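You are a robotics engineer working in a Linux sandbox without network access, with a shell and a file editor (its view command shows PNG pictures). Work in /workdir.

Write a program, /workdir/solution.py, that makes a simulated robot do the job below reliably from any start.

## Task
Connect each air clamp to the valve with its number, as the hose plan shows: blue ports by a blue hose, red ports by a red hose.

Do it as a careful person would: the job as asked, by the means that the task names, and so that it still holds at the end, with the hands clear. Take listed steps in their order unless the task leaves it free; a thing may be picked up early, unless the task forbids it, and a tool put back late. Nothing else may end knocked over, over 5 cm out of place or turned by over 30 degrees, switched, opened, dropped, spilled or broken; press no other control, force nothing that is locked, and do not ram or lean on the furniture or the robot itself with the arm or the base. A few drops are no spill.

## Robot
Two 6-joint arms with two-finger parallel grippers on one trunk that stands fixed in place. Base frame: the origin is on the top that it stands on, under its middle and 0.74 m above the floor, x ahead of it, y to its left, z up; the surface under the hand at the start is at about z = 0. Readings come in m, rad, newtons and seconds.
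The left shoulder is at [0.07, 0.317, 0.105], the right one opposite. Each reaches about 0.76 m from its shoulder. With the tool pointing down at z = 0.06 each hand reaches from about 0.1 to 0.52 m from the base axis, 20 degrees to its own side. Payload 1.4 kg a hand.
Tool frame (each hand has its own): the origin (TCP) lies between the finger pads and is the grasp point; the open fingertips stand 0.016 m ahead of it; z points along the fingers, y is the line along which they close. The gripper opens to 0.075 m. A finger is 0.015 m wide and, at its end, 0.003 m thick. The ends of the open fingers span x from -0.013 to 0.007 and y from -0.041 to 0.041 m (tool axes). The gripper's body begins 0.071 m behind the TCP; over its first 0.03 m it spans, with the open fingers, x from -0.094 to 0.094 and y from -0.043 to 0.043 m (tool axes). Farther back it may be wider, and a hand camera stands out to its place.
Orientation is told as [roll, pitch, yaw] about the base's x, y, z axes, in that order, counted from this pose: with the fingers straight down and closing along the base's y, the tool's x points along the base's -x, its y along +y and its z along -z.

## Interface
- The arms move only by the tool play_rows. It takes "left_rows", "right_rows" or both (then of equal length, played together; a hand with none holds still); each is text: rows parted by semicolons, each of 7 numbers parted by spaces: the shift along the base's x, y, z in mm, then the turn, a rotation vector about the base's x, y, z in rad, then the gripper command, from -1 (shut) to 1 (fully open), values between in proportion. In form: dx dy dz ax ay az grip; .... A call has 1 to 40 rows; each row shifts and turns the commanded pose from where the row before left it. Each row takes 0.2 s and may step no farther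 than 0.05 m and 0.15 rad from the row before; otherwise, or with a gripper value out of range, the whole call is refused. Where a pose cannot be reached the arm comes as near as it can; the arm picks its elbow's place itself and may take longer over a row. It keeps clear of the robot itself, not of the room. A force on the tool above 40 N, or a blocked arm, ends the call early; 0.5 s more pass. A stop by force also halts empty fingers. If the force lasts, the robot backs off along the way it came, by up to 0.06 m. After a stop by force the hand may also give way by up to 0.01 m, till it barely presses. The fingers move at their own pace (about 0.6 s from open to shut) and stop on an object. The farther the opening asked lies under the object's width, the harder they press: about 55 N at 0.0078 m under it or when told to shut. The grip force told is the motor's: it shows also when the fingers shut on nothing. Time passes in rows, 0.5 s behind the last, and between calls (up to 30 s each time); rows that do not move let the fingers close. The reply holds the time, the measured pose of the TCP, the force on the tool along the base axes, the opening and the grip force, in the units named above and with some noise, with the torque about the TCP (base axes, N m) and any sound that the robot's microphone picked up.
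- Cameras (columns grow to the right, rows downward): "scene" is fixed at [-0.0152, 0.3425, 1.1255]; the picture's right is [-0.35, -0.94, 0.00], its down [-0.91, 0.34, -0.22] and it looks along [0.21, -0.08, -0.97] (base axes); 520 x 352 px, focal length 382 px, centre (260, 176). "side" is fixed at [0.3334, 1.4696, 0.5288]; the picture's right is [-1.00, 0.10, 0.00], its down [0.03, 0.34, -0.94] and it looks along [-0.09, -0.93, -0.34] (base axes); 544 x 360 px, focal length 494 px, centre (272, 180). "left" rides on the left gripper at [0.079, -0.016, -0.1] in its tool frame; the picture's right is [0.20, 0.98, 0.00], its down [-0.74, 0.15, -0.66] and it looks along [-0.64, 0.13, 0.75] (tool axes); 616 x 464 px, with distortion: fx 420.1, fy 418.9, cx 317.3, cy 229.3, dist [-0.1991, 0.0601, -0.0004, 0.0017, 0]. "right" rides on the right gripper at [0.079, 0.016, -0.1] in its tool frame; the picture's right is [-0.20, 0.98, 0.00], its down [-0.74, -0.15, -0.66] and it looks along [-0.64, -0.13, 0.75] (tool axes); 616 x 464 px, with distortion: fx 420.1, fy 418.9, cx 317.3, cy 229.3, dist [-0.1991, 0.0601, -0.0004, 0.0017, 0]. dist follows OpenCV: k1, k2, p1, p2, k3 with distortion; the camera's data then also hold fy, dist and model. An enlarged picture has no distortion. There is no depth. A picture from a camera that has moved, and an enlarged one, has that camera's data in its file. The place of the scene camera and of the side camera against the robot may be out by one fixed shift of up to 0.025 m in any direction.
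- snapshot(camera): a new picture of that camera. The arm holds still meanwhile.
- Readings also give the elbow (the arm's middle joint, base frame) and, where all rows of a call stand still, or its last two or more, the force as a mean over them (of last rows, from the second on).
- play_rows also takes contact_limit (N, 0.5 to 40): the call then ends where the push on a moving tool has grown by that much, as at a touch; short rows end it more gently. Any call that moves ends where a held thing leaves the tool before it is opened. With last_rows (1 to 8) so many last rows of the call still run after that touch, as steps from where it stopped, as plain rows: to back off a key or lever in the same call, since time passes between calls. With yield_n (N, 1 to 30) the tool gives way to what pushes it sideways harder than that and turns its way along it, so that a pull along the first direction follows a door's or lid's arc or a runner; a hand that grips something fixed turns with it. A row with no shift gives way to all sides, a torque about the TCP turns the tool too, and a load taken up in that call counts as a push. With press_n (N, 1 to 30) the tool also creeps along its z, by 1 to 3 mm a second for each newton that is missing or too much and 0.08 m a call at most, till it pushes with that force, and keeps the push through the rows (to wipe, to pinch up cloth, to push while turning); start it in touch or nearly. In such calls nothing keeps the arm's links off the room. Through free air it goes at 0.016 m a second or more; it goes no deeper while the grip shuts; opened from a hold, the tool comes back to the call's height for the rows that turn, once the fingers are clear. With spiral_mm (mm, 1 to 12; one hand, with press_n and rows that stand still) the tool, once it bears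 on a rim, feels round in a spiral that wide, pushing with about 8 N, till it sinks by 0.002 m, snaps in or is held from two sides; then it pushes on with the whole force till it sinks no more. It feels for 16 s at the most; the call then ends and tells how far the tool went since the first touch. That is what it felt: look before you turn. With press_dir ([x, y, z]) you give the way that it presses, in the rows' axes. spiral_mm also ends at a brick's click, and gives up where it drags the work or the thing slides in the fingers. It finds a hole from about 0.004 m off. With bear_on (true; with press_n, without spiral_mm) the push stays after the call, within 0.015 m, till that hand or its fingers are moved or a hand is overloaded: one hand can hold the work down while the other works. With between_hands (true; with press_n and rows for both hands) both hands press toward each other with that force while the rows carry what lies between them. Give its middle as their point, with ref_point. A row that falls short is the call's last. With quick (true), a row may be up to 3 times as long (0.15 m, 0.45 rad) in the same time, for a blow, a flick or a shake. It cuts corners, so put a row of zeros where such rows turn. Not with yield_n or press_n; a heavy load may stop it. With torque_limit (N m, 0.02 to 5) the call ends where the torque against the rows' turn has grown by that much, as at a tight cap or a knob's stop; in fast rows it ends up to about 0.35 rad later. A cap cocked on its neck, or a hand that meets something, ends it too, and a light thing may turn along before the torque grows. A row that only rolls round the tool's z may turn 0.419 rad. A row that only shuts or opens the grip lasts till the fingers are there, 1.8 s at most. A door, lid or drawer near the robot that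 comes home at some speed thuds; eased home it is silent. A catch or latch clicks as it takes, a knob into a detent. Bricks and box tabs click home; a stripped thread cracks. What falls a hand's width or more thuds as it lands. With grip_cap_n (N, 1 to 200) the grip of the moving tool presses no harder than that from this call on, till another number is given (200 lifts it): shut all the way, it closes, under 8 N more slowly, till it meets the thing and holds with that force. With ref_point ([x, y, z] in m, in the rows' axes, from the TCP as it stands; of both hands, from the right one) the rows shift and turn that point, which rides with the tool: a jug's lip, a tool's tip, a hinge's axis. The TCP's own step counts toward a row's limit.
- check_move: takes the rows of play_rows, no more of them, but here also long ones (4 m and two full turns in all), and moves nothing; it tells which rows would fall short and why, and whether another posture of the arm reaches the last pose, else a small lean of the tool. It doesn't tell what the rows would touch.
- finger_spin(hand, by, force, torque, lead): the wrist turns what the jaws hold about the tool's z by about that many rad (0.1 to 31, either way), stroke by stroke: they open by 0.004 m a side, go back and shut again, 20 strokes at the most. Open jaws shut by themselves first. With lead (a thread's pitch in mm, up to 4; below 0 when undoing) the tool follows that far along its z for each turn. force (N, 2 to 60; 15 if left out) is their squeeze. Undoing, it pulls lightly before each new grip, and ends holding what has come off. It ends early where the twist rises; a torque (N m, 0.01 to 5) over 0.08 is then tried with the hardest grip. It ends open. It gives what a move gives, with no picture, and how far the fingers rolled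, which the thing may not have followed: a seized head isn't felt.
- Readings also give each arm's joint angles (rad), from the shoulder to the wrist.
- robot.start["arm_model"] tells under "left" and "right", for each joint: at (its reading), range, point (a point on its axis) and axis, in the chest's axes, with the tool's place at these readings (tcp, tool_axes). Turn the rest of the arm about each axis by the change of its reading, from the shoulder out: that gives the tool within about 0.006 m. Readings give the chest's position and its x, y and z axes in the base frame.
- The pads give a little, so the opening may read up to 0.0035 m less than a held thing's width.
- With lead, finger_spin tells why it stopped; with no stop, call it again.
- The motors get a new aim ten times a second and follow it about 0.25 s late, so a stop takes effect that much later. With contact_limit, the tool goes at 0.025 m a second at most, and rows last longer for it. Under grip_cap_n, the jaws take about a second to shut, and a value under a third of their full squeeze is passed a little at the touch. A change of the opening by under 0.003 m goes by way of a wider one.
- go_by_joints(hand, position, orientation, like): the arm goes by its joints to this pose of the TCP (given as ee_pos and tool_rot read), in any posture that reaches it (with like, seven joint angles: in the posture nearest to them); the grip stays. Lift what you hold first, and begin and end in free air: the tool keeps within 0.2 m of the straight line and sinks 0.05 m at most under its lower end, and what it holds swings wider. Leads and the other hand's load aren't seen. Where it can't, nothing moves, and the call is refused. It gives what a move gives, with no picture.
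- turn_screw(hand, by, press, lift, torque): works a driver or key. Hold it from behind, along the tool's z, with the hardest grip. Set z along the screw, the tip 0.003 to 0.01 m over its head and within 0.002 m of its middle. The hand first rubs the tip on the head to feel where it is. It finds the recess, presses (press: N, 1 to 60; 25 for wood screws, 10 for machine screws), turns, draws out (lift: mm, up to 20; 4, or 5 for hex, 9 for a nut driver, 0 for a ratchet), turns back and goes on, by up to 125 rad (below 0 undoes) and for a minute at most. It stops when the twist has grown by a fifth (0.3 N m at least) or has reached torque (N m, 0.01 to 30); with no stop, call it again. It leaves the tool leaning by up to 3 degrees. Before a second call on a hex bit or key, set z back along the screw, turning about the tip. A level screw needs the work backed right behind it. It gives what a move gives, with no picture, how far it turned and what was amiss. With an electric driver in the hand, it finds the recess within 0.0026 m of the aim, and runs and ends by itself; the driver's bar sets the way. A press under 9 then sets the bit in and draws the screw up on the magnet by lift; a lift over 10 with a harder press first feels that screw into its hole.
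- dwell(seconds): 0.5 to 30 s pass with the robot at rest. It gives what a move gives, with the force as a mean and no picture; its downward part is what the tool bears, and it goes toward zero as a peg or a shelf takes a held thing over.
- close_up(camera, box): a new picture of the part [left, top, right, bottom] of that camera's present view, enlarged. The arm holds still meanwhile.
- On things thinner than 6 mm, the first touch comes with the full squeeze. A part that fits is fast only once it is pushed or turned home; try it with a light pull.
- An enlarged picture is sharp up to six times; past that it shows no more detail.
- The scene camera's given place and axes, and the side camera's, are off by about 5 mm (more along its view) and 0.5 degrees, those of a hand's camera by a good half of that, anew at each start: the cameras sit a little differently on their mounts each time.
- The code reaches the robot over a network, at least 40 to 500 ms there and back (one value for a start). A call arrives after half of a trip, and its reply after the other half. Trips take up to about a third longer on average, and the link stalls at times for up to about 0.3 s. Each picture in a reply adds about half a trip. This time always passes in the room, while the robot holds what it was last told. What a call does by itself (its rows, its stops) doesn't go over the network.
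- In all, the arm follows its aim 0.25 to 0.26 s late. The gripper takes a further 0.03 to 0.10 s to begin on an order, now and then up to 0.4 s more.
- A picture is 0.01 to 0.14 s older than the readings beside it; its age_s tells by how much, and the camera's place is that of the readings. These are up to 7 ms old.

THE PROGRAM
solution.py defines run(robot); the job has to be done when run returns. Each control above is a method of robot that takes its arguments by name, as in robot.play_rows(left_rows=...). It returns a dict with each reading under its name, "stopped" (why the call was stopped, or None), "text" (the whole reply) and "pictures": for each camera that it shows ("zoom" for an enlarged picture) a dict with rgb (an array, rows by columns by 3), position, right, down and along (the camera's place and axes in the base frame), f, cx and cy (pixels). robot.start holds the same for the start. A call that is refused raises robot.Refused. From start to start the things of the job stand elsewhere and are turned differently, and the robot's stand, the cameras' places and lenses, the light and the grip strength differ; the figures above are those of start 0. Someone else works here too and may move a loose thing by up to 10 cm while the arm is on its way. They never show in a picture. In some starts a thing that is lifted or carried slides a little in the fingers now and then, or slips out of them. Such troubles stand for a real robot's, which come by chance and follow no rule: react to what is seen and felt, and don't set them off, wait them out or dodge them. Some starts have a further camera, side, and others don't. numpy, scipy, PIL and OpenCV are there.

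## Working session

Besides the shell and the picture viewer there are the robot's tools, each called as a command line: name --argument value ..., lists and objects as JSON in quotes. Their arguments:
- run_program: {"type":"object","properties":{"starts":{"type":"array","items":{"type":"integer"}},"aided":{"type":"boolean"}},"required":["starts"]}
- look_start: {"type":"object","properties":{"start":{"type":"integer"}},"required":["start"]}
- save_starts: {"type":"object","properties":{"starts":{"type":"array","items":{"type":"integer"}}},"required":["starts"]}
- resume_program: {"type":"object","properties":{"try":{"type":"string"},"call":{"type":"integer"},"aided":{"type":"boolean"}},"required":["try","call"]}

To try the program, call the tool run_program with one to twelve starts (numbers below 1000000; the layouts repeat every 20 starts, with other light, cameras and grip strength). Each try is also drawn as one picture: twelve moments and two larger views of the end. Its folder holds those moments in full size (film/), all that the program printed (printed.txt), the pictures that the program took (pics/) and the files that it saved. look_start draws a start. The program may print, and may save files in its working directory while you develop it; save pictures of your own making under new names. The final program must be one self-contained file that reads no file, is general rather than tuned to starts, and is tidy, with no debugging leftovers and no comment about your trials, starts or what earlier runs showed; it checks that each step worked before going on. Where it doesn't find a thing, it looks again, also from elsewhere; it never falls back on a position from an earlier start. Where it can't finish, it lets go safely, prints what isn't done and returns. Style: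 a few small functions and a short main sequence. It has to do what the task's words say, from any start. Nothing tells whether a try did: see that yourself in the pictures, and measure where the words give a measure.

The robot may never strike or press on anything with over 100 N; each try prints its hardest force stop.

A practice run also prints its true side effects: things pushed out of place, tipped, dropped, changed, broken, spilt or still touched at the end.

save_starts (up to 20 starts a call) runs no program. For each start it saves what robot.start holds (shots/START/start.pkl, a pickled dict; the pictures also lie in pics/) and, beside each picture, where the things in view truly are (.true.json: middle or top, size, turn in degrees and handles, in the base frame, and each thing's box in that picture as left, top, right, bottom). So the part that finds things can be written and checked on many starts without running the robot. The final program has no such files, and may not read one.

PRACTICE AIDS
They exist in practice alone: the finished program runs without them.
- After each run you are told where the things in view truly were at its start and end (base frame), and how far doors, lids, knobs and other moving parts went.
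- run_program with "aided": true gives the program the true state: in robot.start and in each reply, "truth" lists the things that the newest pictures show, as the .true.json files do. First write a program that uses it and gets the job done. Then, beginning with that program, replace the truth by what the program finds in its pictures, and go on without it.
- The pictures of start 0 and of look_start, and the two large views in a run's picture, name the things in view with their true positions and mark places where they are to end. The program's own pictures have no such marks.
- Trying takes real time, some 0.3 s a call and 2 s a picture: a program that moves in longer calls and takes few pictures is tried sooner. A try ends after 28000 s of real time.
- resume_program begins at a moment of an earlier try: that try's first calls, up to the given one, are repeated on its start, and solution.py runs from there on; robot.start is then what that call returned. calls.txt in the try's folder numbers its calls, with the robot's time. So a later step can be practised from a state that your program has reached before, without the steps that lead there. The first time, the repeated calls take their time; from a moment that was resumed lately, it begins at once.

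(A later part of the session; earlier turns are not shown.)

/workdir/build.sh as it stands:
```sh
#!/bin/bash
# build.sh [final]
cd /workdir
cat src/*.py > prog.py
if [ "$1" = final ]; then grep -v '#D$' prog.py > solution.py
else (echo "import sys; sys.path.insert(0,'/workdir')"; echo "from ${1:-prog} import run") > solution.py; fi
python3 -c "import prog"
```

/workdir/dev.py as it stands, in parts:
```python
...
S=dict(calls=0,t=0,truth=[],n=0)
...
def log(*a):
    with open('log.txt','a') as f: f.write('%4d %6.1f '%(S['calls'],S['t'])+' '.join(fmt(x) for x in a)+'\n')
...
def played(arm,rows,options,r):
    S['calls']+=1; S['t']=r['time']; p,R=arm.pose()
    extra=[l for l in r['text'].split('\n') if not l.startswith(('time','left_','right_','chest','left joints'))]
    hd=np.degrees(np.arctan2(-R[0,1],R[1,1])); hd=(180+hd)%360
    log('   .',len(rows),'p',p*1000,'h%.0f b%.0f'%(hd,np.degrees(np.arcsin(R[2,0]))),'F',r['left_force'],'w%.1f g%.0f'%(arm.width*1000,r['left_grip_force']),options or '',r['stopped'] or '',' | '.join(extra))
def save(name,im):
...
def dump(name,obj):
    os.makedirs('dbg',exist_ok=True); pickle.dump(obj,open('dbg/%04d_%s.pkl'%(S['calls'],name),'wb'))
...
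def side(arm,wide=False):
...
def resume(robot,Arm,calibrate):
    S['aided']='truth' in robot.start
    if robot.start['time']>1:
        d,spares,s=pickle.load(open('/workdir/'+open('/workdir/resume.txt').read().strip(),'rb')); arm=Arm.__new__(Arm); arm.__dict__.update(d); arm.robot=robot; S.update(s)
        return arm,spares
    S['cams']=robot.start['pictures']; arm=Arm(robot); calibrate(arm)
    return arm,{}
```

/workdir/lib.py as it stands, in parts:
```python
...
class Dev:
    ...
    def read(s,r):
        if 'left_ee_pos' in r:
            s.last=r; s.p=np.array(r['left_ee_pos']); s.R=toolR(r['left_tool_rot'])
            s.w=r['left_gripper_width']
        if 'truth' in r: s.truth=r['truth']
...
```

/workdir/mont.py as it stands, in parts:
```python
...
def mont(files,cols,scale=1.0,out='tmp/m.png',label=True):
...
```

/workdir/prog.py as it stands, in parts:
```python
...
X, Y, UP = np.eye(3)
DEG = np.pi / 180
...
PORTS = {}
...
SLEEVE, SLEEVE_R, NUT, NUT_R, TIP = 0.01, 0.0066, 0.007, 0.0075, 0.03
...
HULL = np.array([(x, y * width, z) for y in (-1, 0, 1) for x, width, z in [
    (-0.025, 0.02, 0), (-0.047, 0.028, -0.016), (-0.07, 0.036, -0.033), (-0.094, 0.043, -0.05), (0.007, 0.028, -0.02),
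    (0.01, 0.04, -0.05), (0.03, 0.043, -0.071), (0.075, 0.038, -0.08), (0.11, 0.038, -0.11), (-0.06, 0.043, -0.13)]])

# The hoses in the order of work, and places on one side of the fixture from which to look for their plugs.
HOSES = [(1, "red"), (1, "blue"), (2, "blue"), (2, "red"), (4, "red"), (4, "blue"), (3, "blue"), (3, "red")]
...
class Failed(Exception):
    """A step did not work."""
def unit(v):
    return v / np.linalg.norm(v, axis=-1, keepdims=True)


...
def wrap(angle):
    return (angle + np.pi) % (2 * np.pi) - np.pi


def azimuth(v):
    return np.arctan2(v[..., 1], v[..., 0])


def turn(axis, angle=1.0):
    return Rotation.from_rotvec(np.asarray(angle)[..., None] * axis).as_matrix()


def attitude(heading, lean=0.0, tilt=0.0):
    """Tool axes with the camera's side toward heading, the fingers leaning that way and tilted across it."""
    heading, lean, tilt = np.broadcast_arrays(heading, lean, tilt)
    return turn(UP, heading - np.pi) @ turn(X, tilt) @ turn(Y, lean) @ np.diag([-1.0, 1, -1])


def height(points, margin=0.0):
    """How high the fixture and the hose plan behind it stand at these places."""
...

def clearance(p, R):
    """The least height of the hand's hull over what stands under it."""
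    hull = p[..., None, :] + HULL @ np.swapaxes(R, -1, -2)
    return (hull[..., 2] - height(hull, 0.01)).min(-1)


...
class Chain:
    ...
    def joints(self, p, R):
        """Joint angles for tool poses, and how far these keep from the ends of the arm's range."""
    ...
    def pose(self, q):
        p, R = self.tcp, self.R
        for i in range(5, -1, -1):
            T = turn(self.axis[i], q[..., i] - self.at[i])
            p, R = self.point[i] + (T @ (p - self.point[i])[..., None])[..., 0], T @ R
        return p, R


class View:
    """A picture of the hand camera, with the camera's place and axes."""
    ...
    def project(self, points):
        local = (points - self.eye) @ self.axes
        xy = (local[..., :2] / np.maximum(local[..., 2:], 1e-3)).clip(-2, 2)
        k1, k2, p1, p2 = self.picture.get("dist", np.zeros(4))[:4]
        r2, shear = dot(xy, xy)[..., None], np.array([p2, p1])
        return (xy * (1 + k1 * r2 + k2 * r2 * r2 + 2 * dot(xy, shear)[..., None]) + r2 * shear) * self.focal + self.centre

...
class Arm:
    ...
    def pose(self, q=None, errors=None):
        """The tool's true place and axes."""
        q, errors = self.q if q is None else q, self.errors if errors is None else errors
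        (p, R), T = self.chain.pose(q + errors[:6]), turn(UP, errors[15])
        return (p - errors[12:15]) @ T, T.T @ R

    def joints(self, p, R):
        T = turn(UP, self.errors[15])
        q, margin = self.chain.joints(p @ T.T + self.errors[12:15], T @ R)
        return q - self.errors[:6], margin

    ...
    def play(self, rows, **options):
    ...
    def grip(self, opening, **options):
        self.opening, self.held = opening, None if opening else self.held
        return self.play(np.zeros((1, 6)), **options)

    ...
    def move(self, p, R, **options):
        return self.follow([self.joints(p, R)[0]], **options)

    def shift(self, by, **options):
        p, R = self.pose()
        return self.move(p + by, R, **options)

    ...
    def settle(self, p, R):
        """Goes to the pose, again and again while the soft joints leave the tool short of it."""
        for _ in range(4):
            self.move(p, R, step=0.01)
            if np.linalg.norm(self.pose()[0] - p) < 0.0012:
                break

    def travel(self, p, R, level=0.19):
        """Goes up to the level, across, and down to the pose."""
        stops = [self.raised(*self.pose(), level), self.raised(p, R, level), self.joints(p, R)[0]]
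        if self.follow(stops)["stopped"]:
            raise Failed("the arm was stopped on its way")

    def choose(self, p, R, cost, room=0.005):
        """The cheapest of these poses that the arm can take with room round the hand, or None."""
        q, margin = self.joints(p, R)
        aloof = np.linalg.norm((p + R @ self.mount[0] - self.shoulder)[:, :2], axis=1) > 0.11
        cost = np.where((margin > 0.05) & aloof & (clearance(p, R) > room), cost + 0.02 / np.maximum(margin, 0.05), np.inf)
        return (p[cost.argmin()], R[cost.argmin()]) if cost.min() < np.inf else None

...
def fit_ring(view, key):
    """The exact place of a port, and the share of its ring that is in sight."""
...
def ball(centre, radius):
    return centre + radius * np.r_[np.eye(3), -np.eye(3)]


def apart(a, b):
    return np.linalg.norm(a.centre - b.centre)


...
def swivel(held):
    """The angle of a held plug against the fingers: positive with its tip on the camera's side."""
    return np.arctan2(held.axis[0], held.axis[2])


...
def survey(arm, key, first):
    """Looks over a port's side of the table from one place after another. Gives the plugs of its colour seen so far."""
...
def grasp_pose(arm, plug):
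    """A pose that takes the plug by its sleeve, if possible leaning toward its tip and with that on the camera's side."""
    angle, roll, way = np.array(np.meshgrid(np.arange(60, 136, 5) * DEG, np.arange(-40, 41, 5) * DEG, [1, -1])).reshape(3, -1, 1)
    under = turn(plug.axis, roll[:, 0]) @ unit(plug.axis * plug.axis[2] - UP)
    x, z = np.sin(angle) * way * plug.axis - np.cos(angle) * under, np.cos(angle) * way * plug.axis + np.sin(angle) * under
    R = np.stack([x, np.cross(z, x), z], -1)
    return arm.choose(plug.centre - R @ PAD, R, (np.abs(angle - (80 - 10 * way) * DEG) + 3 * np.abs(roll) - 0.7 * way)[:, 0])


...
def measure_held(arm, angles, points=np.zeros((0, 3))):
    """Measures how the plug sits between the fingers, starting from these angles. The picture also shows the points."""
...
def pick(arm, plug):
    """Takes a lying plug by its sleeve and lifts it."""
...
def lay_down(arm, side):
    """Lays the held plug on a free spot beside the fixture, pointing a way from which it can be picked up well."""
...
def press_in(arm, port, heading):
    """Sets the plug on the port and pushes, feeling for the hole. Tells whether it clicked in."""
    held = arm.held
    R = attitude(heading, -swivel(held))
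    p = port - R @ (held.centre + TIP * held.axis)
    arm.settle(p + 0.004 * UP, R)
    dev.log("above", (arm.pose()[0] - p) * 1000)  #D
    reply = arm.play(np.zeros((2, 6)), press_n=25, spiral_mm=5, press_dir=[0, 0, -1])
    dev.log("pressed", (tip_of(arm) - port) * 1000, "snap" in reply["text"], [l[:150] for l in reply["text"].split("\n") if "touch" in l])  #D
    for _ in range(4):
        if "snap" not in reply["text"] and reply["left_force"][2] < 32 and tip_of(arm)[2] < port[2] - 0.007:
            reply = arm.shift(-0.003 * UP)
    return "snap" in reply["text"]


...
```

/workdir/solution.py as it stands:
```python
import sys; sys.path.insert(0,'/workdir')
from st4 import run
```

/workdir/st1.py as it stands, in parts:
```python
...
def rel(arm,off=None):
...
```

View /workdir/tmp/m.jpg

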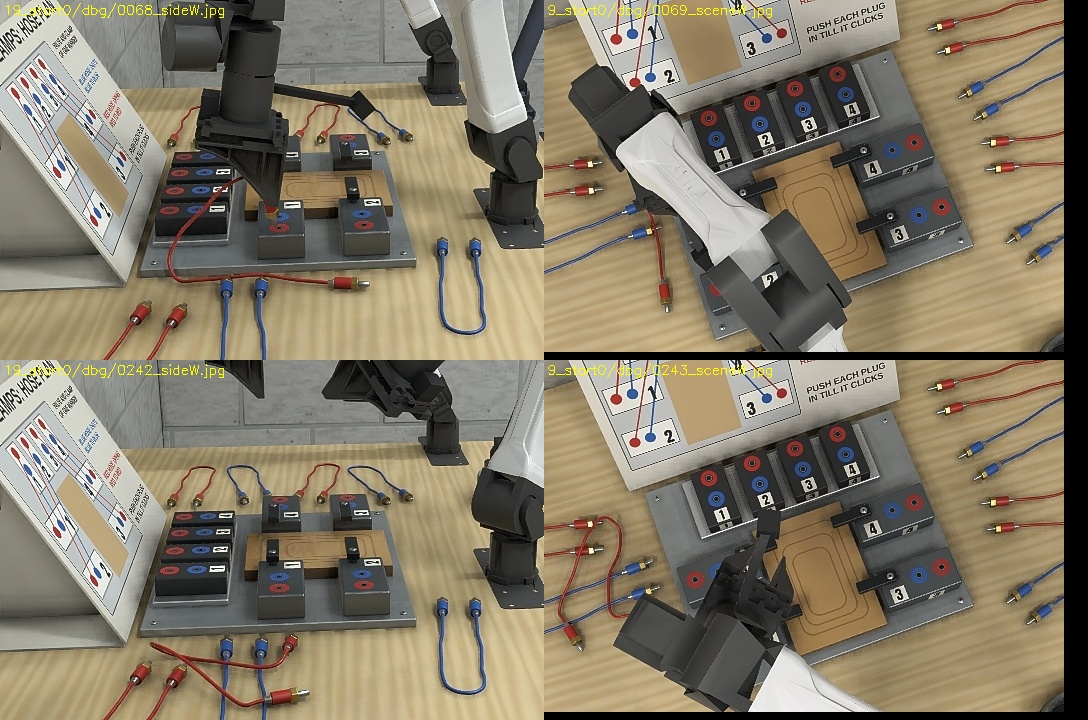

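```bash
cd /workdir && cat > st4.py <<'EOF'
from prog import *
def shot(arm,name):
    cc=dev.S['cams'].get('side')
    if not cc: return
    p1,R1=arm.pose(); e=arm.errors; K=turn(UP,e[15]); w=K@(p1-0.07*R1[:,2])+e[12:15]
    d=w-cc['position']; z=d@cc['along']; u=np.array([d@cc['right']/z*cc['f']+cc['cx'],d@cc['down']/z*cc['f']+cc['cy']]); h=cc['f']*0.13/z; H,W=cc['rgb'].shape[:2]
    try:
        pic=arm.robot.close_up(camera='side',box=[int(v) for v in (max(0,u[0]-1.5*h),max(0,u[1]-h),min(W,u[0]+1.5*h),min(H,u[1]+h))])['pictures']['zoom']
        dev.dump(name,(pic,K@p1+e[12:15],K@R1))
    except Exception as ex: dev.log(ex)
def run(robot):
    arm,spares=dev.resume(robot,Arm,calibrate); k=robot.start['left_ee_pos'][0]>0.1580 and robot.start['left_ee_pos'][0]<0.1592 and abs(robot.start['left_ee_pos'][1]-0.5394)<0.002
    arm.opening=0.014
    arm.travel(np.array([0,0.4,0.15]),attitude(180*DEG,0)); shot(arm,'prof')
    arm.travel(np.array([0,0.4,0.15]),attitude(270*DEG,0)); shot(arm,'back')
    arm.travel(np.array([0,0.4,0.15]),attitude(180*DEG,-60*DEG)); shot(arm,'prof60')
    L=[(0,0),(20,0),(25,0),(30,0),(35,0),(40,0),(45,0),(25,15),(25,-15)] if k else [(0,0),(-35,0),(-45,0),(-55,0),(-65,0),(-55,15),(-55,-15),(-55,30),(-55,-30)]
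    for b,t in L:
        R=attitude((345 if k else 200)*DEG,b*DEG,t*DEG); p=np.array([-0.16,0.46,0.0]) if k else np.array([0.05,0.56,0.0])
        p=p+(0.03-clearance(p,R))*UP
        if arm.joints(p,R)[1]<0: dev.log('PROBE unreachable',b,t); continue
        arm.travel(p,R,level=0.1)
        r=arm.move(p-0.07*UP,R,contact_limit=5,step=0.01)
        p1,R1=arm.pose(); dev.log('PROBE',b,t,'z',p1[2]*1000,'down',-R1[2],'model',clearance(p1,R1)*1000,(r['stopped'] or '')[:30])
        arm.shift(0.03*UP)
EOF
./build.sh st4; python3 - <<'EOF'
import pickle
for s in range(20):
    try:
        st=pickle.load(open('/workdir/shots/%d/start.pkl'%s,'rb')); print(s,st['left_ee_pos'],list(st['pictures']))
    except Exception as e: pass
EOF
```

```text
0 [0.1586, 0.5394, 0.1359] ['scene', 'right', 'left', 'side']
1 [0.1587, 0.5398, 0.1321] ['scene', 'right', 'left', 'side']
2 [0.1878, 0.6264, 0.1153] ['scene', 'right', 'left', 'side']
3 [0.1872, 0.6266, 0.1199] ['scene', 'right', 'left', 'side']
4 [0.1584, 0.5397, 0.1371] ['scene', 'right', 'left', 'side']
5 [0.1583, 0.5395, 0.1334] ['scene', 'right', 'left', 'side']
6 [0.1587, 0.5394, 0.1318] ['scene', 'right', 'left', 'side']
7 [0.1585, 0.5391, 0.1325] ['scene', 'right', 'left', 'side']
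8 [0.1583, 0.5393, 0.1325] ['scene', 'right', 'left', 'side']
9 [0.1584, 0.5392, 0.1316] ['scene', 'right', 'left', 'side']
10 [0.1587, 0.5394, 0.1323] ['scene', 'right', 'left', 'side']
11 [0.1588, 0.5393, 0.134] ['scene', 'right', 'left', 'side']
12 [0.1583, 0.5397, 0.1335] ['scene', 'right', 'left', 'side']
13 [0.1873, 0.6257, 0.1052] ['scene', 'right', 'left', 'side']
14 [0.1589, 0.5398, 0.1321] ['scene', 'right', 'left', 'side']
15 [0.1586, 0.5393, 0.1323] ['scene', 'right', 'left', 'side']
16 [0.1583, 0.5386, 0.1317] ['scene', 'right', 'left', 'side']
17 [0.1586, 0.5385, 0.1264] ['scene', 'right', 'left', 'side']
18 [0.1583, 0.5393, 0.1338] ['scene', 'right', 'left', 'side']
19 [0.159, 0.5391, 0.132] ['scene', 'right', 'left', 'side']
```

```bash
cd /workdir && sed -i "s/; k=robot.start.*$/; k=robot.start['left_ee_pos'][0]>0.17/" st4.py && ./build.sh st4
```

```text
(no output)
```

run_program --starts '[0,2]'

```text
start 0: the program ran to its end; ended at 75 s after 36 calls; force stops 0; side effects: none; picture: runs/024_start0/film.png
truly, at the start (base frame, m): blue clamp hose middle [0.164, 0.512, 0.003]; blue hose plug middle [0.128, 0.403, 0.007], turned 172.0 degrees; blue hose plug middle [0.168, 0.398, 0.007], turned 172.0 degrees; red clamp hose middle [0.336, 0.607, 0.003]; red hose plug middle [0.293, 0.501, 0.007], turned 165.0 degrees; red hose plug middle [0.333, 0.493, 0.007], turned 169.0 degrees; blue clamp hose middle [0.402, 0.596, 0.003]; blue hose plug middle [0.386, 0.484, 0.007], turned 178.0 degrees; blue hose plug middle [0.424, 0.482, 0.007], turned -177.0 degrees; red clamp hose middle [0.52, 0.646, 0.003]; red hose plug middle [0.472, 0.542, 0.007], turned 165.0 degrees; red hose plug middle [0.511, 0.532, 0.007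], turned 165.0 degrees; blue clamp hose middle [0.209, -0.124, 0.003]; blue hose plug middle [0.162, -0.021, 0.007], turned 16.0 degrees; blue hose plug middle [0.2, -0.008, 0.007], turned 15.0 degrees; red clamp hose middle [0.294, -0.137, 0.003]
truly, at the end (base frame, m): blue clamp hose middle [0.164, 0.512, 0.003]; blue hose plug middle [0.128, 0.403, 0.007], turned 172.0 degrees; blue hose plug middle [0.168, 0.398, 0.007], turned 172.0 degrees; red clamp hose middle [0.336, 0.607, 0.003]; red hose plug middle [0.293, 0.501, 0.007], turned 165.0 degrees; red hose plug middle [0.333, 0.493, 0.007], turned 169.0 degrees; blue clamp hose middle [0.402, 0.596, 0.003]; blue hose plug middle [0.386, 0.484, 0.007], turned 178.0 degrees; blue hose plug middle [0.424, 0.482, 0.007], turned -177.0 degrees; red clamp hose middle [0.52, 0.646, 0.003]; red hose plug middle [0.472, 0.542, 0.007], turned 165.0 degrees; red hose plug middle [0.511, 0.532, 0.007], turned 165.0 degrees; blue clamp hose middle [0.209, -0.124, 0.003]; blue hose plug middle [0.162, -0.021, 0.007], turned 16.0 degrees; blue hose plug middle [0.2, -0.008, 0.007], turned 15.0 degrees; red clamp hose middle [0.294, -0.137, 0.003]

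start 2: the program ran to its end; ended at 98 s after 48 calls; force stops 0; side effects: none; picture: runs/024_start2/film.png
truly, at the start (base frame, m): blue clamp hose middle [0.127, 0.608, 0.003]; blue hose plug middle [0.154, 0.497, 0.007], turned -156.0 degrees; blue hose plug middle [0.191, 0.513, 0.007], turned -156.0 degrees; red clamp hose middle [0.264, 0.616, 0.003]; red hose plug middle [0.3, 0.507, 0.007], turned -151.0 degrees; red hose plug middle [0.336, 0.527, 0.007], turned -151.0 degrees; blue clamp hose middle [0.41, 0.63, 0.003]; blue hose plug middle [0.389, 0.517, 0.007], turned 179.0 degrees; blue hose plug middle [0.429, 0.517, 0.007], turned 179.0 degrees; red clamp hose middle [0.497, 0.646, 0.003]; red hose plug middle [0.499, 0.531, 0.007], turned -169.0 degrees; red hose plug middle [0.538, 0.539, 0.007], turned -169.0 degrees; blue clamp hose middle [0.084, -0.015, 0.003]; blue hose plug middle [0.129, 0.09, 0.007], turned -34.0 degrees; blue hose plug middle [0.163, 0.068, 0.007], turned -34.0 degrees; red clamp hose middle [0.245, -0.1, 0.003]
truly, at the end (base frame, m): blue clamp hose middle [0.127, 0.608, 0.003]; blue hose plug middle [0.154, 0.497, 0.007], turned -156.0 degrees; blue hose plug middle [0.191, 0.513, 0.007], turned -156.0 degrees; red clamp hose middle [0.264, 0.616, 0.003]; red hose plug middle [0.3, 0.507, 0.007], turned -151.0 degrees; red hose plug middle [0.336, 0.527, 0.007], turned -151.0 degrees; blue clamp hose middle [0.41, 0.63, 0.003]; blue hose plug middle [0.389, 0.517, 0.007], turned 179.0 degrees; blue hose plug middle [0.429, 0.517, 0.007], turned 179.0 degrees; red clamp hose middle [0.497, 0.646, 0.003]; red hose plug middle [0.499, 0.531, 0.007], turned -169.0 degrees; red hose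 plug middle [0.538, 0.539, 0.007], turned -169.0 degrees; blue clamp hose middle [0.084, -0.015, 0.003]; blue hose plug middle [0.129, 0.09, 0.007], turned -34.0 degrees; blue hose plug middle [0.163, 0.068, 0.007], turned -34.0 degrees; red clamp hose middle [0.245, -0.1, 0.003]
```

```bash
cd /workdir && grep PROBE runs/024*/log.txt | cut -c1-150; cat > t13.py <<'EOF'
from prog import *
import pickle,glob,mont
ims=[]
for f in sorted(glob.glob('runs/024_start0/dbg/*prof*.pkl')+glob.glob('runs/024_start0/dbg/*back*.pkl')):
    pic,p,R=pickle.load(open(f,'rb'))
    v=View(pic,np.array(pic['position']),np.stack([pic[k] for k in('right','down','along')],1))
    im=np.clip(pic['rgb'].astype(float)**0.8*4,0,255).astype(np.uint8)[:,:,::-1].copy()
    for q in v.project(p+HULL@R.T): cv2.circle(im,tuple(int(x) for x in q),2,(0,255,0),-1)
    for q in v.project(p+np.array([[0,0,0],[0.079,-0.016,-0.1]])@R.T): cv2.circle(im,tuple(int(x) for x in q),3,(0,0,255),-1)
    ims.append(im)
mont.mont(ims,3,1,'tmp/m.jpg')
EOF
python3 t13.py
```

```text
runs/024_start0/log.txt:  15   42.6 PROBE unreachable 0 0
runs/024_start0/log.txt:  15   42.6 PROBE unreachable -35 0
runs/024_start0/log.txt:  17   46.8 PROBE -45 0 z 23.50 down [0.71 0.   0.7 ] model 22.41 stopped in row 2 (left hand): 
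runs/024_start0/log.txt:  20   51.8 PROBE -55 0 z 26.42 down [ 0.82 -0.01  0.58] model 0.26 stopped in row 5 (left hand): 
runs/024_start0/log.txt:  23   57.0 PROBE -65 0 z 52.42 down [0.91 0.01 0.42] model -1.58 stopped in row 5 (left hand): 
runs/024_start0/log.txt:  26   62.4 PROBE -55 15 z 29.94 down [ 0.79 -0.26  0.55] model -6.34 stopped in row 6 (left hand): 
runs/024_start0/log.txt:  29   68.2 PROBE -55 -15 z 24.93 down [0.79 0.26 0.55] model -11.77 stopped in row 6 (left hand): 
runs/024_start0/log.txt:  32   74.5 PROBE -55 30 z 33.83 down [ 0.71 -0.51  0.49] model -8.73 stopped in row 6 (left hand): 
runs/024_start0/log.txt:  33   75.3 PROBE unreachable -55 -30
runs/024_start2/log.txt:  23   64.8 PROBE 0 0 z 21.83 down [-0.  0.  1.] model 21.78 stopped in row 3 (left hand): 
runs/024_start2/log.txt:  26   69.7 PROBE 20 0 z 24.39 down [-0.35  0.    0.94] model 15.65 stopped in row 4 (left hand): 
runs/024_start2/log.txt:  29   74.3 PROBE 25 0 z 24.14 down [-0.43 -0.    0.9 ] model 13.41 stopped in row 4 (left hand): 
runs/024_start2/log.txt:  32   78.7 PROBE 30 0 z 23.75 down [-0.5  -0.    0.86] model 11.16 stopped in row 4 (left hand): 
runs/024_start2/log.txt:  35   83.4 PROBE 35 0 z 23.72 down [-0.59 -0.    0.81] model 8.62 stopped in row 4 (left hand): 
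runs/024_start2/log.txt:  38   88.0 PROBE 40 0 z 27.91 down [-0.64 -0.01  0.77] model 5.37 stopped in row 4 (left hand): 
runs/024_start2/log.txt:  41   92.5 PROBE 45 0 z 37.85 down [-0.71  0.01  0.7 ] model 5.63 stopped in row 5 (left hand): 
runs/024_start2/log.txt:  42   93.4 PROBE unreachable 25 15
runs/024_start2/log.txt:  44   97.3 PROBE 25 -15 z 26.02 down [-0.41  0.26  0.87] model 10.47 stopped in row 4 (left hand): 
```

View /workdir/tmp/m.jpg

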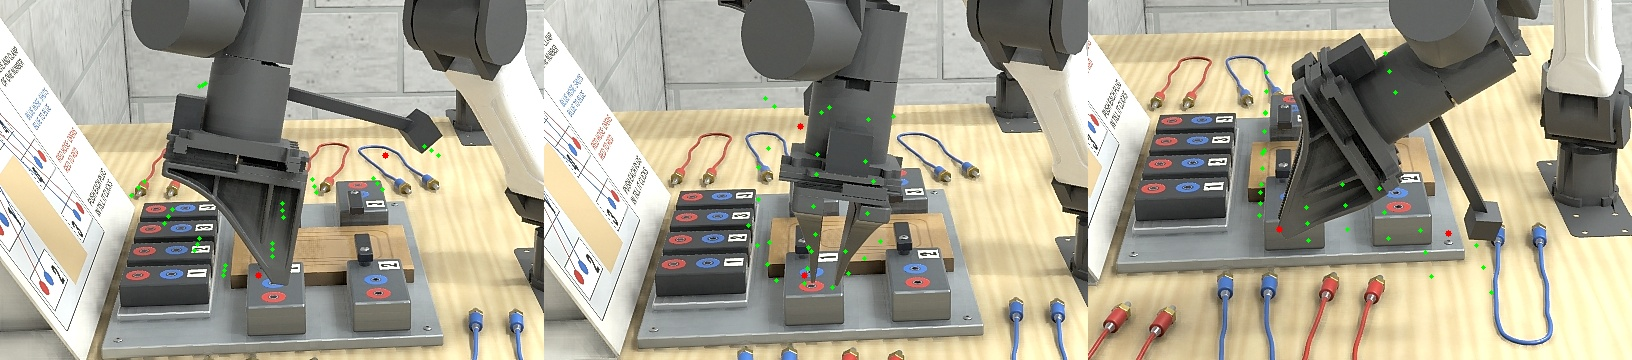

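```bash
cd /workdir && python3 - <<'EOF'
import re
s=open('src/a_core.py').read()
a=s.index('HULL = '); b=s.index('# The hoses in the order')
s=s[:a]+'''HULL = np.array([np.linspace((x0, y * w0 + off, z0), (x1, y * w1 + off, z1), 5) for y in (-1, 0, 1) for x0, w0, z0, x1, w1, z1, off in [
    (-0.018, 0.014, 0, -0.094, 0.043, -0.05, 0), (0.007, 0.013, -0.005, 0.012, 0.036, -0.055, 0),
    (0.02, 0.043, -0.071, 0.035, 0.035, -0.19, 0), (-0.09, 0.043, -0.08, -0.04, 0.035, -0.19, 0),
    (0.04, 0.004, -0.12, 0.094, 0.011, -0.097, -0.016), (0.094, 0.011, -0.097, 0.11, 0.011, -0.11, -0.016)]]).reshape(-1, 3)

'''+s[b:]
s=s.replace('''def clearance(p, R):
    """The least height of the hand's hull over what stands under it."""
    hull = p[..., None, :] + HULL @ np.swapaxes(R, -1, -2)
    return (hull[..., 2] - height(hull, 0.01)).min(-1)
''','''def clearance(p, R, filled=()):
    """The least height of the hand's hull over the fixture and the plugs that stand in these ports."""
    hull = p[..., None, :] + HULL @ np.swapaxes(R, -1, -2)
    top = height(hull, 0.008)
    for key in filled:
        top = np.maximum(top, 0.09 * (np.linalg.norm((hull - PORTS[key])[..., :2], axis=-1) < 0.014))
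    return (hull[..., 2] - top).min(-1)
''')
s=s.replace("(clearance(p, R) > room)","(clearance(p, R, self.filled) > room)")
open('src/a_core.py','w').write(s)
EOF
cat > st5.py <<'EOF'
from prog import *
import prog
from st1 import rel
def pose_for(arm,key,delta):
    held=arm.held; H=np.arange(0,360,5)*DEG; lean=max(-(swivel(held)-delta*DEG),-62*DEG)
    R=attitude(H,lean); p=PORTS[key]-0.0125*UP-R@(held.centre+TIP*held.axis)
    r=arm.choose(p,R,np.abs(wrap(H-150*DEG))-20*np.minimum(clearance(p,R,arm.filled),0.02))
    if not r: raise Failed('no pose')
    return r[0]+0.0125*UP,r[1]
def went(r):
    return [l[l.find('went'):][:70] for l in r['text'].split('\n') if 'went' in l],'SNAP' if 'snap' in r['text'] else ''
def trial(arm,key,var):
    mode,delta=var
    off,s,tip=rel(arm)
    p,R=pose_for(arm,key,delta); port=PORTS[key]; toward=unit(R[:,0]*[1,1,0])
    arm.travel(p+0.02*UP,R,level=0.14); arm.settle(p+0.015*UP,R)
    view=measure_held(arm,[swivel(arm.held)],ball(port,0.02)); ring,sight=fit_ring(view,key)
    held=arm.held; p=port-R@(held.centre+TIP*held.axis); axis=R@held.axis
    off,s,tip=rel(arm)
    dev.log('TRY',key,var,'h%.0f b%.0f'%(np.degrees(azimuth(toward)),np.degrees(np.arcsin(R[2,0]))),'ring',(ring-port)*1000,sight,'phi %.0f'%np.degrees(swivel(held)),'true',s)
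    arm.settle(p+0.005*UP,R)
    def state(name,r=None):
        _,s,tip=rel(arm,off); pp,RR=arm.pose(); dev.log('TRY   ',name,'rel',s,'tilt %.0f'%(s[2]+np.degrees(np.arcsin(RR[2,0]))),'tip',np.array([(tip-port*1000)@toward,(tip-port*1000)@np.cross(UP,toward),tip[2]-44]),'w%.1f'%(arm.width*1000),*(went(r) if r else ()),r['left_force'] if r else '')
    r=arm.play(np.zeros((2,6)),press_n=25 if mode==0 else 9,spiral_mm=5,press_dir=[0,0,-1]); state('spiral',r)
    snapped='snap' in r['text']
    if mode and not snapped:
        arm.grip(0,grip_cap_n=mode); state('loose')
        goal=(arm.pose()[0]@toward)+(TIP+0.006)*(axis@toward)
        for i in range(5):
            d=goal-arm.pose()[0]@toward
            if abs(d)<0.001 or snapped: break
            n=int(abs(d)/0.002)+1
            r=arm.play(np.tile(np.r_[turn(UP,arm.errors[15])@toward*d*1000/n,0,0,0],(n,1)),press_n=4,press_dir=[0,0,-1]); state('swing %.1f'%(d*1000),r); snapped='snap' in r['text']
        arm.grip(0,grip_cap_n=200)
    for i in range(3):
        if not snapped:
            r=arm.play(np.zeros((6,6)),press_n=25,press_dir=[0,0,-1]); state('press',r); snapped='snap' in r['text']
    dev.log('TRY RESULT',var,snapped); dev.side(arm)
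    if snapped:
        arm.filled.add(key); arm.shift(0.003*UP); arm.grip(0.024); arm.shift(0.03*UP-0.02*R[:,2],step=0.02)
    else:
        arm.shift(0.04*UP); lay_down(arm,1)
V=[(0,5),(4,20),(0,10),(4,30),(0,15),(8,20),(0,20),(8,30)]
def run(robot):
    arm,spares=dev.resume(robot,Arm,calibrate); k=int(abs(robot.start['left_ee_pos'][2])*1e4)
    keys=[('clamp',1,'blue'),('clamp',1,'red'),('clamp',2,'blue'),('clamp',2,'red')]
    next(survey(arm,keys[0],np.array([0.11,0.25,0]))); A=list(arm.loose); next(survey(arm,keys[0],np.array([-0.12,0.25,0]))); A+=arm.loose
    A=[p for p in A if p.centre[1]>0.15 and p.centre[2]<0.009]; used=[]
    for i in range(4):
        try:
            plugs=[p for p in A if all(apart(p,u)>0.055 or p.colour!=u.colour for u in used) and grasp_pose(arm,p) and 0.9<np.arctan2(*(p.axis@grasp_pose(arm,p)[1])[[0,2]])<1.7]
            plug=min(plugs,key=lambda p:np.arctan2(*(p.axis@grasp_pose(arm,p)[1])[[0,2]])+abs(p.centre[0]-0.03)); used.append(plug)
            pick(arm,plug)
            trial(arm,next(q for q in keys if q not in arm.filled),V[(k+i)%len(V)])
        except (Failed,ValueError,TypeError) as e:
            dev.log('TRY FAILED',e); arm.grip(0.03); arm.shift(0.04*UP)
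EOF
sed -i 's/np.abs(angle - (80 - 10 \* way) \* DEG)/np.abs(angle - 60 * DEG)/' src/d_steps.py; ./build.sh st5
```

```text
(no output)
```

run_program --starts '[0,2,8,15]' --aided true

```text
start 0: the program ran to its end; ended at 187 s after 114 calls; force stops 1, the hardest at 40 N; side effects: none; picture: runs/025_start0/film.png
truly, at the start (base frame, m): blue clamp hose middle [0.164, 0.512, 0.003]; blue hose plug middle [0.128, 0.403, 0.007], turned 172.0 degrees; blue hose plug middle [0.168, 0.398, 0.007], turned 172.0 degrees; red clamp hose middle [0.336, 0.607, 0.003]; red hose plug middle [0.293, 0.501, 0.007], turned 165.0 degrees; red hose plug middle [0.333, 0.493, 0.007], turned 169.0 degrees; blue clamp hose middle [0.402, 0.596, 0.003]; blue hose plug middle [0.386, 0.484, 0.007], turned 178.0 degrees; blue hose plug middle [0.424, 0.482, 0.007], turned -177.0 degrees; red clamp hose middle [0.52, 0.646, 0.003]; red hose plug middle [0.472, 0.542, 0.007], turned 165.0 degrees; red hose plug middle [0.511, 0.532, 0.007], turned 165.0 degrees; blue clamp hose middle [0.209, -0.124, 0.003]; blue hose plug middle [0.162, -0.021, 0.007], turned 16.0 degrees; blue hose plug middle [0.2, -0.008, 0.007], turned 15.0 degrees; red clamp hose middle [0.294, -0.137, 0.003]
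truly, at the end (base frame, m): blue clamp hose middle [0.351, 0.426, 0.038]; blue hose plug middle [0.365, 0.409, 0.055], turned 0.0 degrees; blue hose plug middle [0.189, 0.445, 0.007], turned 85.0 degrees; red clamp hose middle [0.43, 0.413, 0.05]; red hose plug middle [0.318, 0.472, 0.007], turned -108.0 degrees; red hose plug middle [0.366, 0.377, 0.055], turned 3.0 degrees; blue clamp hose middle [0.332, 0.572, 0.005]; blue hose plug middle [0.378, 0.477, 0.02], turned -138.0 degrees; blue hose plug middle [0.386, 0.468, 0.007], turned -158.0 degrees; red clamp hose middle [0.52, 0.646, 0.003]; red hose plug middle [0.472, 0.542, 0.007], turned 165.0 degrees; red hose plug middle [0.511, 0.532, 0.007], turned 165.0 degrees; blue clamp hose middle [0.209, -0.124, 0.003]; blue hose plug middle [0.162, -0.021, 0.007], turned 16.0 degrees; blue hose plug middle [0.2, -0.008, 0.007], turned 15.0 degrees; red clamp hose middle [0.294, -0.137, 0.003]

start 2: the program ran to its end; ended at 244 s after 146 calls; force stops 0; side effects: none; picture: runs/025_start2/film.png
truly, at the start (base frame, m): blue clamp hose middle [0.127, 0.608, 0.003]; blue hose plug middle [0.154, 0.497, 0.007], turned -156.0 degrees; blue hose plug middle [0.191, 0.513, 0.007], turned -156.0 degrees; red clamp hose middle [0.264, 0.616, 0.003]; red hose plug middle [0.3, 0.507, 0.007], turned -151.0 degrees; red hose plug middle [0.336, 0.527, 0.007], turned -151.0 degrees; blue clamp hose middle [0.41, 0.63, 0.003]; blue hose plug middle [0.389, 0.517, 0.007], turned 179.0 degrees; blue hose plug middle [0.429, 0.517, 0.007], turned 179.0 degrees; red clamp hose middle [0.497, 0.646, 0.003]; red hose plug middle [0.499, 0.531, 0.007], turned -169.0 degrees; red hose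 plug middle [0.538, 0.539, 0.007], turned -169.0 degrees; blue clamp hose middle [0.084, -0.015, 0.003]; blue hose plug middle [0.129, 0.09, 0.007], turned -34.0 degrees; blue hose plug middle [0.163, 0.068, 0.007], turned -34.0 degrees; red clamp hose middle [0.245, -0.1, 0.003]
truly, at the end (base frame, m): blue clamp hose middle [0.288, 0.593, 0.005]; blue hose plug middle [0.243, 0.475, 0.007], turned 172.0 degrees; blue hose plug middle [0.35, 0.494, 0.007], turned 171.0 degrees; red clamp hose middle [0.281, 0.594, 0.004]; red hose plug middle [0.272, 0.473, 0.007], turned -173.0 degrees; red hose plug middle [0.334, 0.502, 0.007], turned 160.0 degrees; blue clamp hose middle [0.345, 0.582, 0.006]; blue hose plug middle [0.357, 0.48, 0.02], turned -157.0 degrees; blue hose plug middle [0.359, 0.465, 0.007], turned 175.0 degrees; red clamp hose middle [0.496, 0.645, 0.003]; red hose plug middle [0.499, 0.531, 0.007], turned -169.0 degrees; red hose plug middle [0.532, 0.537, 0.007], turned -170.0 degrees; blue clamp hose middle [0.084, -0.015, 0.003]; blue hose plug middle [0.129, 0.09, 0.007], turned -34.0 degrees; blue hose plug middle [0.163, 0.068, 0.007], turned -34.0 degrees; red clamp hose middle [0.245, -0.1, 0.003]

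start 8: the program ran to its end; ended at 199 s after 118 calls; force stops 1, the hardest at 42 N; side effects: none; picture: runs/025_start8/film.png
truly, at the start (base frame, m): blue clamp hose middle [0.273, 0.594, 0.003]; blue hose plug middle [0.195, 0.509, 0.007], turned 149.0 degrees; blue hose plug middle [0.229, 0.488, 0.007], turned 147.0 degrees; red clamp hose middle [0.304, 0.635, 0.005]; red hose plug middle [0.3, 0.516, 0.007], turned -174.0 degrees; red hose plug middle [0.352, 0.534, 0.007], turned -170.0 degrees; blue clamp hose middle [0.418, 0.603, 0.003]; blue hose plug middle [0.398, 0.49, 0.007], turned 180.0 degrees; blue hose plug middle [0.438, 0.49, 0.007], turned 180.0 degrees; red clamp hose middle [0.566, 0.632, 0.003]; red hose plug middle [0.533, 0.522, 0.007], turned 174.0 degrees; red hose plug middle [0.573, 0.517, 0.007], turned 174.0 degrees; blue clamp hose middle [0.202, -0.119, 0.003]; blue hose plug middle [0.177, -0.007, 0.007], turned 3.0 degrees; blue hose plug middle [0.217, -0.006, 0.007], turned 3.0 degrees; red clamp hose middle [0.32, -0.1, 0.003]
truly, at the end (base frame, m): blue clamp hose middle [0.398, 0.474, 0.015]; blue hose plug middle [0.293, 0.516, 0.007], turned 57.0 degrees; blue hose plug middle [0.392, 0.505, 0.008], turned -108.0 degrees; red clamp hose middle [0.44, 0.371, 0.068]; red hose plug middle [0.365, 0.377, 0.055], turned 28.0 degrees; red hose plug middle [0.37, 0.457, 0.009], turned 42.0 degrees; blue clamp hose middle [0.448, 0.496, 0.005]; blue hose plug middle [0.409, 0.45, 0.013], turned -121.0 degrees; blue hose plug middle [0.343, 0.544, 0.007], turned 63.0 degrees; red clamp hose middle [0.566, 0.632, 0.003]; red hose plug middle [0.533, 0.522, 0.007], turned 174.0 degrees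; red hose plug middle [0.573, 0.517, 0.007], turned 174.0 degrees; blue clamp hose middle [0.202, -0.119, 0.003]; blue hose plug middle [0.177, -0.007, 0.007], turned 3.0 degrees; blue hose plug middle [0.217, -0.006, 0.007], turned 3.0 degrees; red clamp hose middle [0.32, -0.1, 0.003]

start 15: the program ran to its end; ended at 186 s after 112 calls; force stops 1, the hardest at 40 N; side effects: none; picture: runs/025_start15/film.png
truly, at the start (base frame, m): blue clamp hose middle [0.247, 0.643, 0.003]; blue hose plug middle [0.196, 0.541, 0.007], turned 164.0 degrees; blue hose plug middle [0.235, 0.529, 0.007], turned 164.0 degrees; red clamp hose middle [0.324, 0.629, 0.003]; red hose plug middle [0.307, 0.516, 0.007], turned -179.0 degrees; red hose plug middle [0.347, 0.517, 0.007], turned -179.0 degrees; blue clamp hose middle [0.39, 0.609, 0.003]; blue hose plug middle [0.388, 0.494, 0.007], turned -171.0 degrees; blue hose plug middle [0.427, 0.501, 0.007], turned -171.0 degrees; red clamp hose middle [0.469, 0.634, 0.003]; red hose plug middle [0.497, 0.523, 0.007], turned -156.0 degrees; red hose plug middle [0.533, 0.539, 0.007], turned -156.0 degrees; blue clamp hose middle [0.191, -0.051, 0.003]; blue hose plug middle [0.123, 0.041, 0.007], turned 26.0 degrees; blue hose plug middle [0.159, 0.059, 0.007], turned 26.0 degrees; red clamp hose middle [0.402, -0.139, 0.004]
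truly, at the end (base frame, m): blue clamp hose middle [0.346, 0.526, 0.011]; blue hose plug middle [0.208, 0.529, 0.007], turned 97.0 degrees; blue hose plug middle [0.308, 0.407, 0.019], turned 137.0 degrees; red clamp hose middle [0.323, 0.626, 0.003]; red hose plug middle [0.313, 0.51, 0.007], turned -177.0 degrees; red hose plug middle [0.33, 0.518, 0.007], turned 175.0 degrees; blue clamp hose middle [0.364, 0.489, 0.006]; blue hose plug middle [0.262, 0.481, 0.008], turned 140.0 degrees; blue hose plug middle [0.346, 0.582, 0.007], turned -6.0 degrees; red clamp hose middle [0.414, 0.45, 0.041]; red hose plug middle [0.365, 0.377, 0.055], turned 28.0 degrees; red hose plug middle [0.553, 0.527, 0.007], turned -59.0 degrees; blue clamp hose middle [0.191, -0.051, 0.003]; blue hose plug middle [0.123, 0.041, 0.007], turned 26.0 degrees; blue hose plug middle [0.159, 0.059, 0.007], turned 26.0 degrees; red clamp hose middle [0.402, -0.139, 0.004]
```

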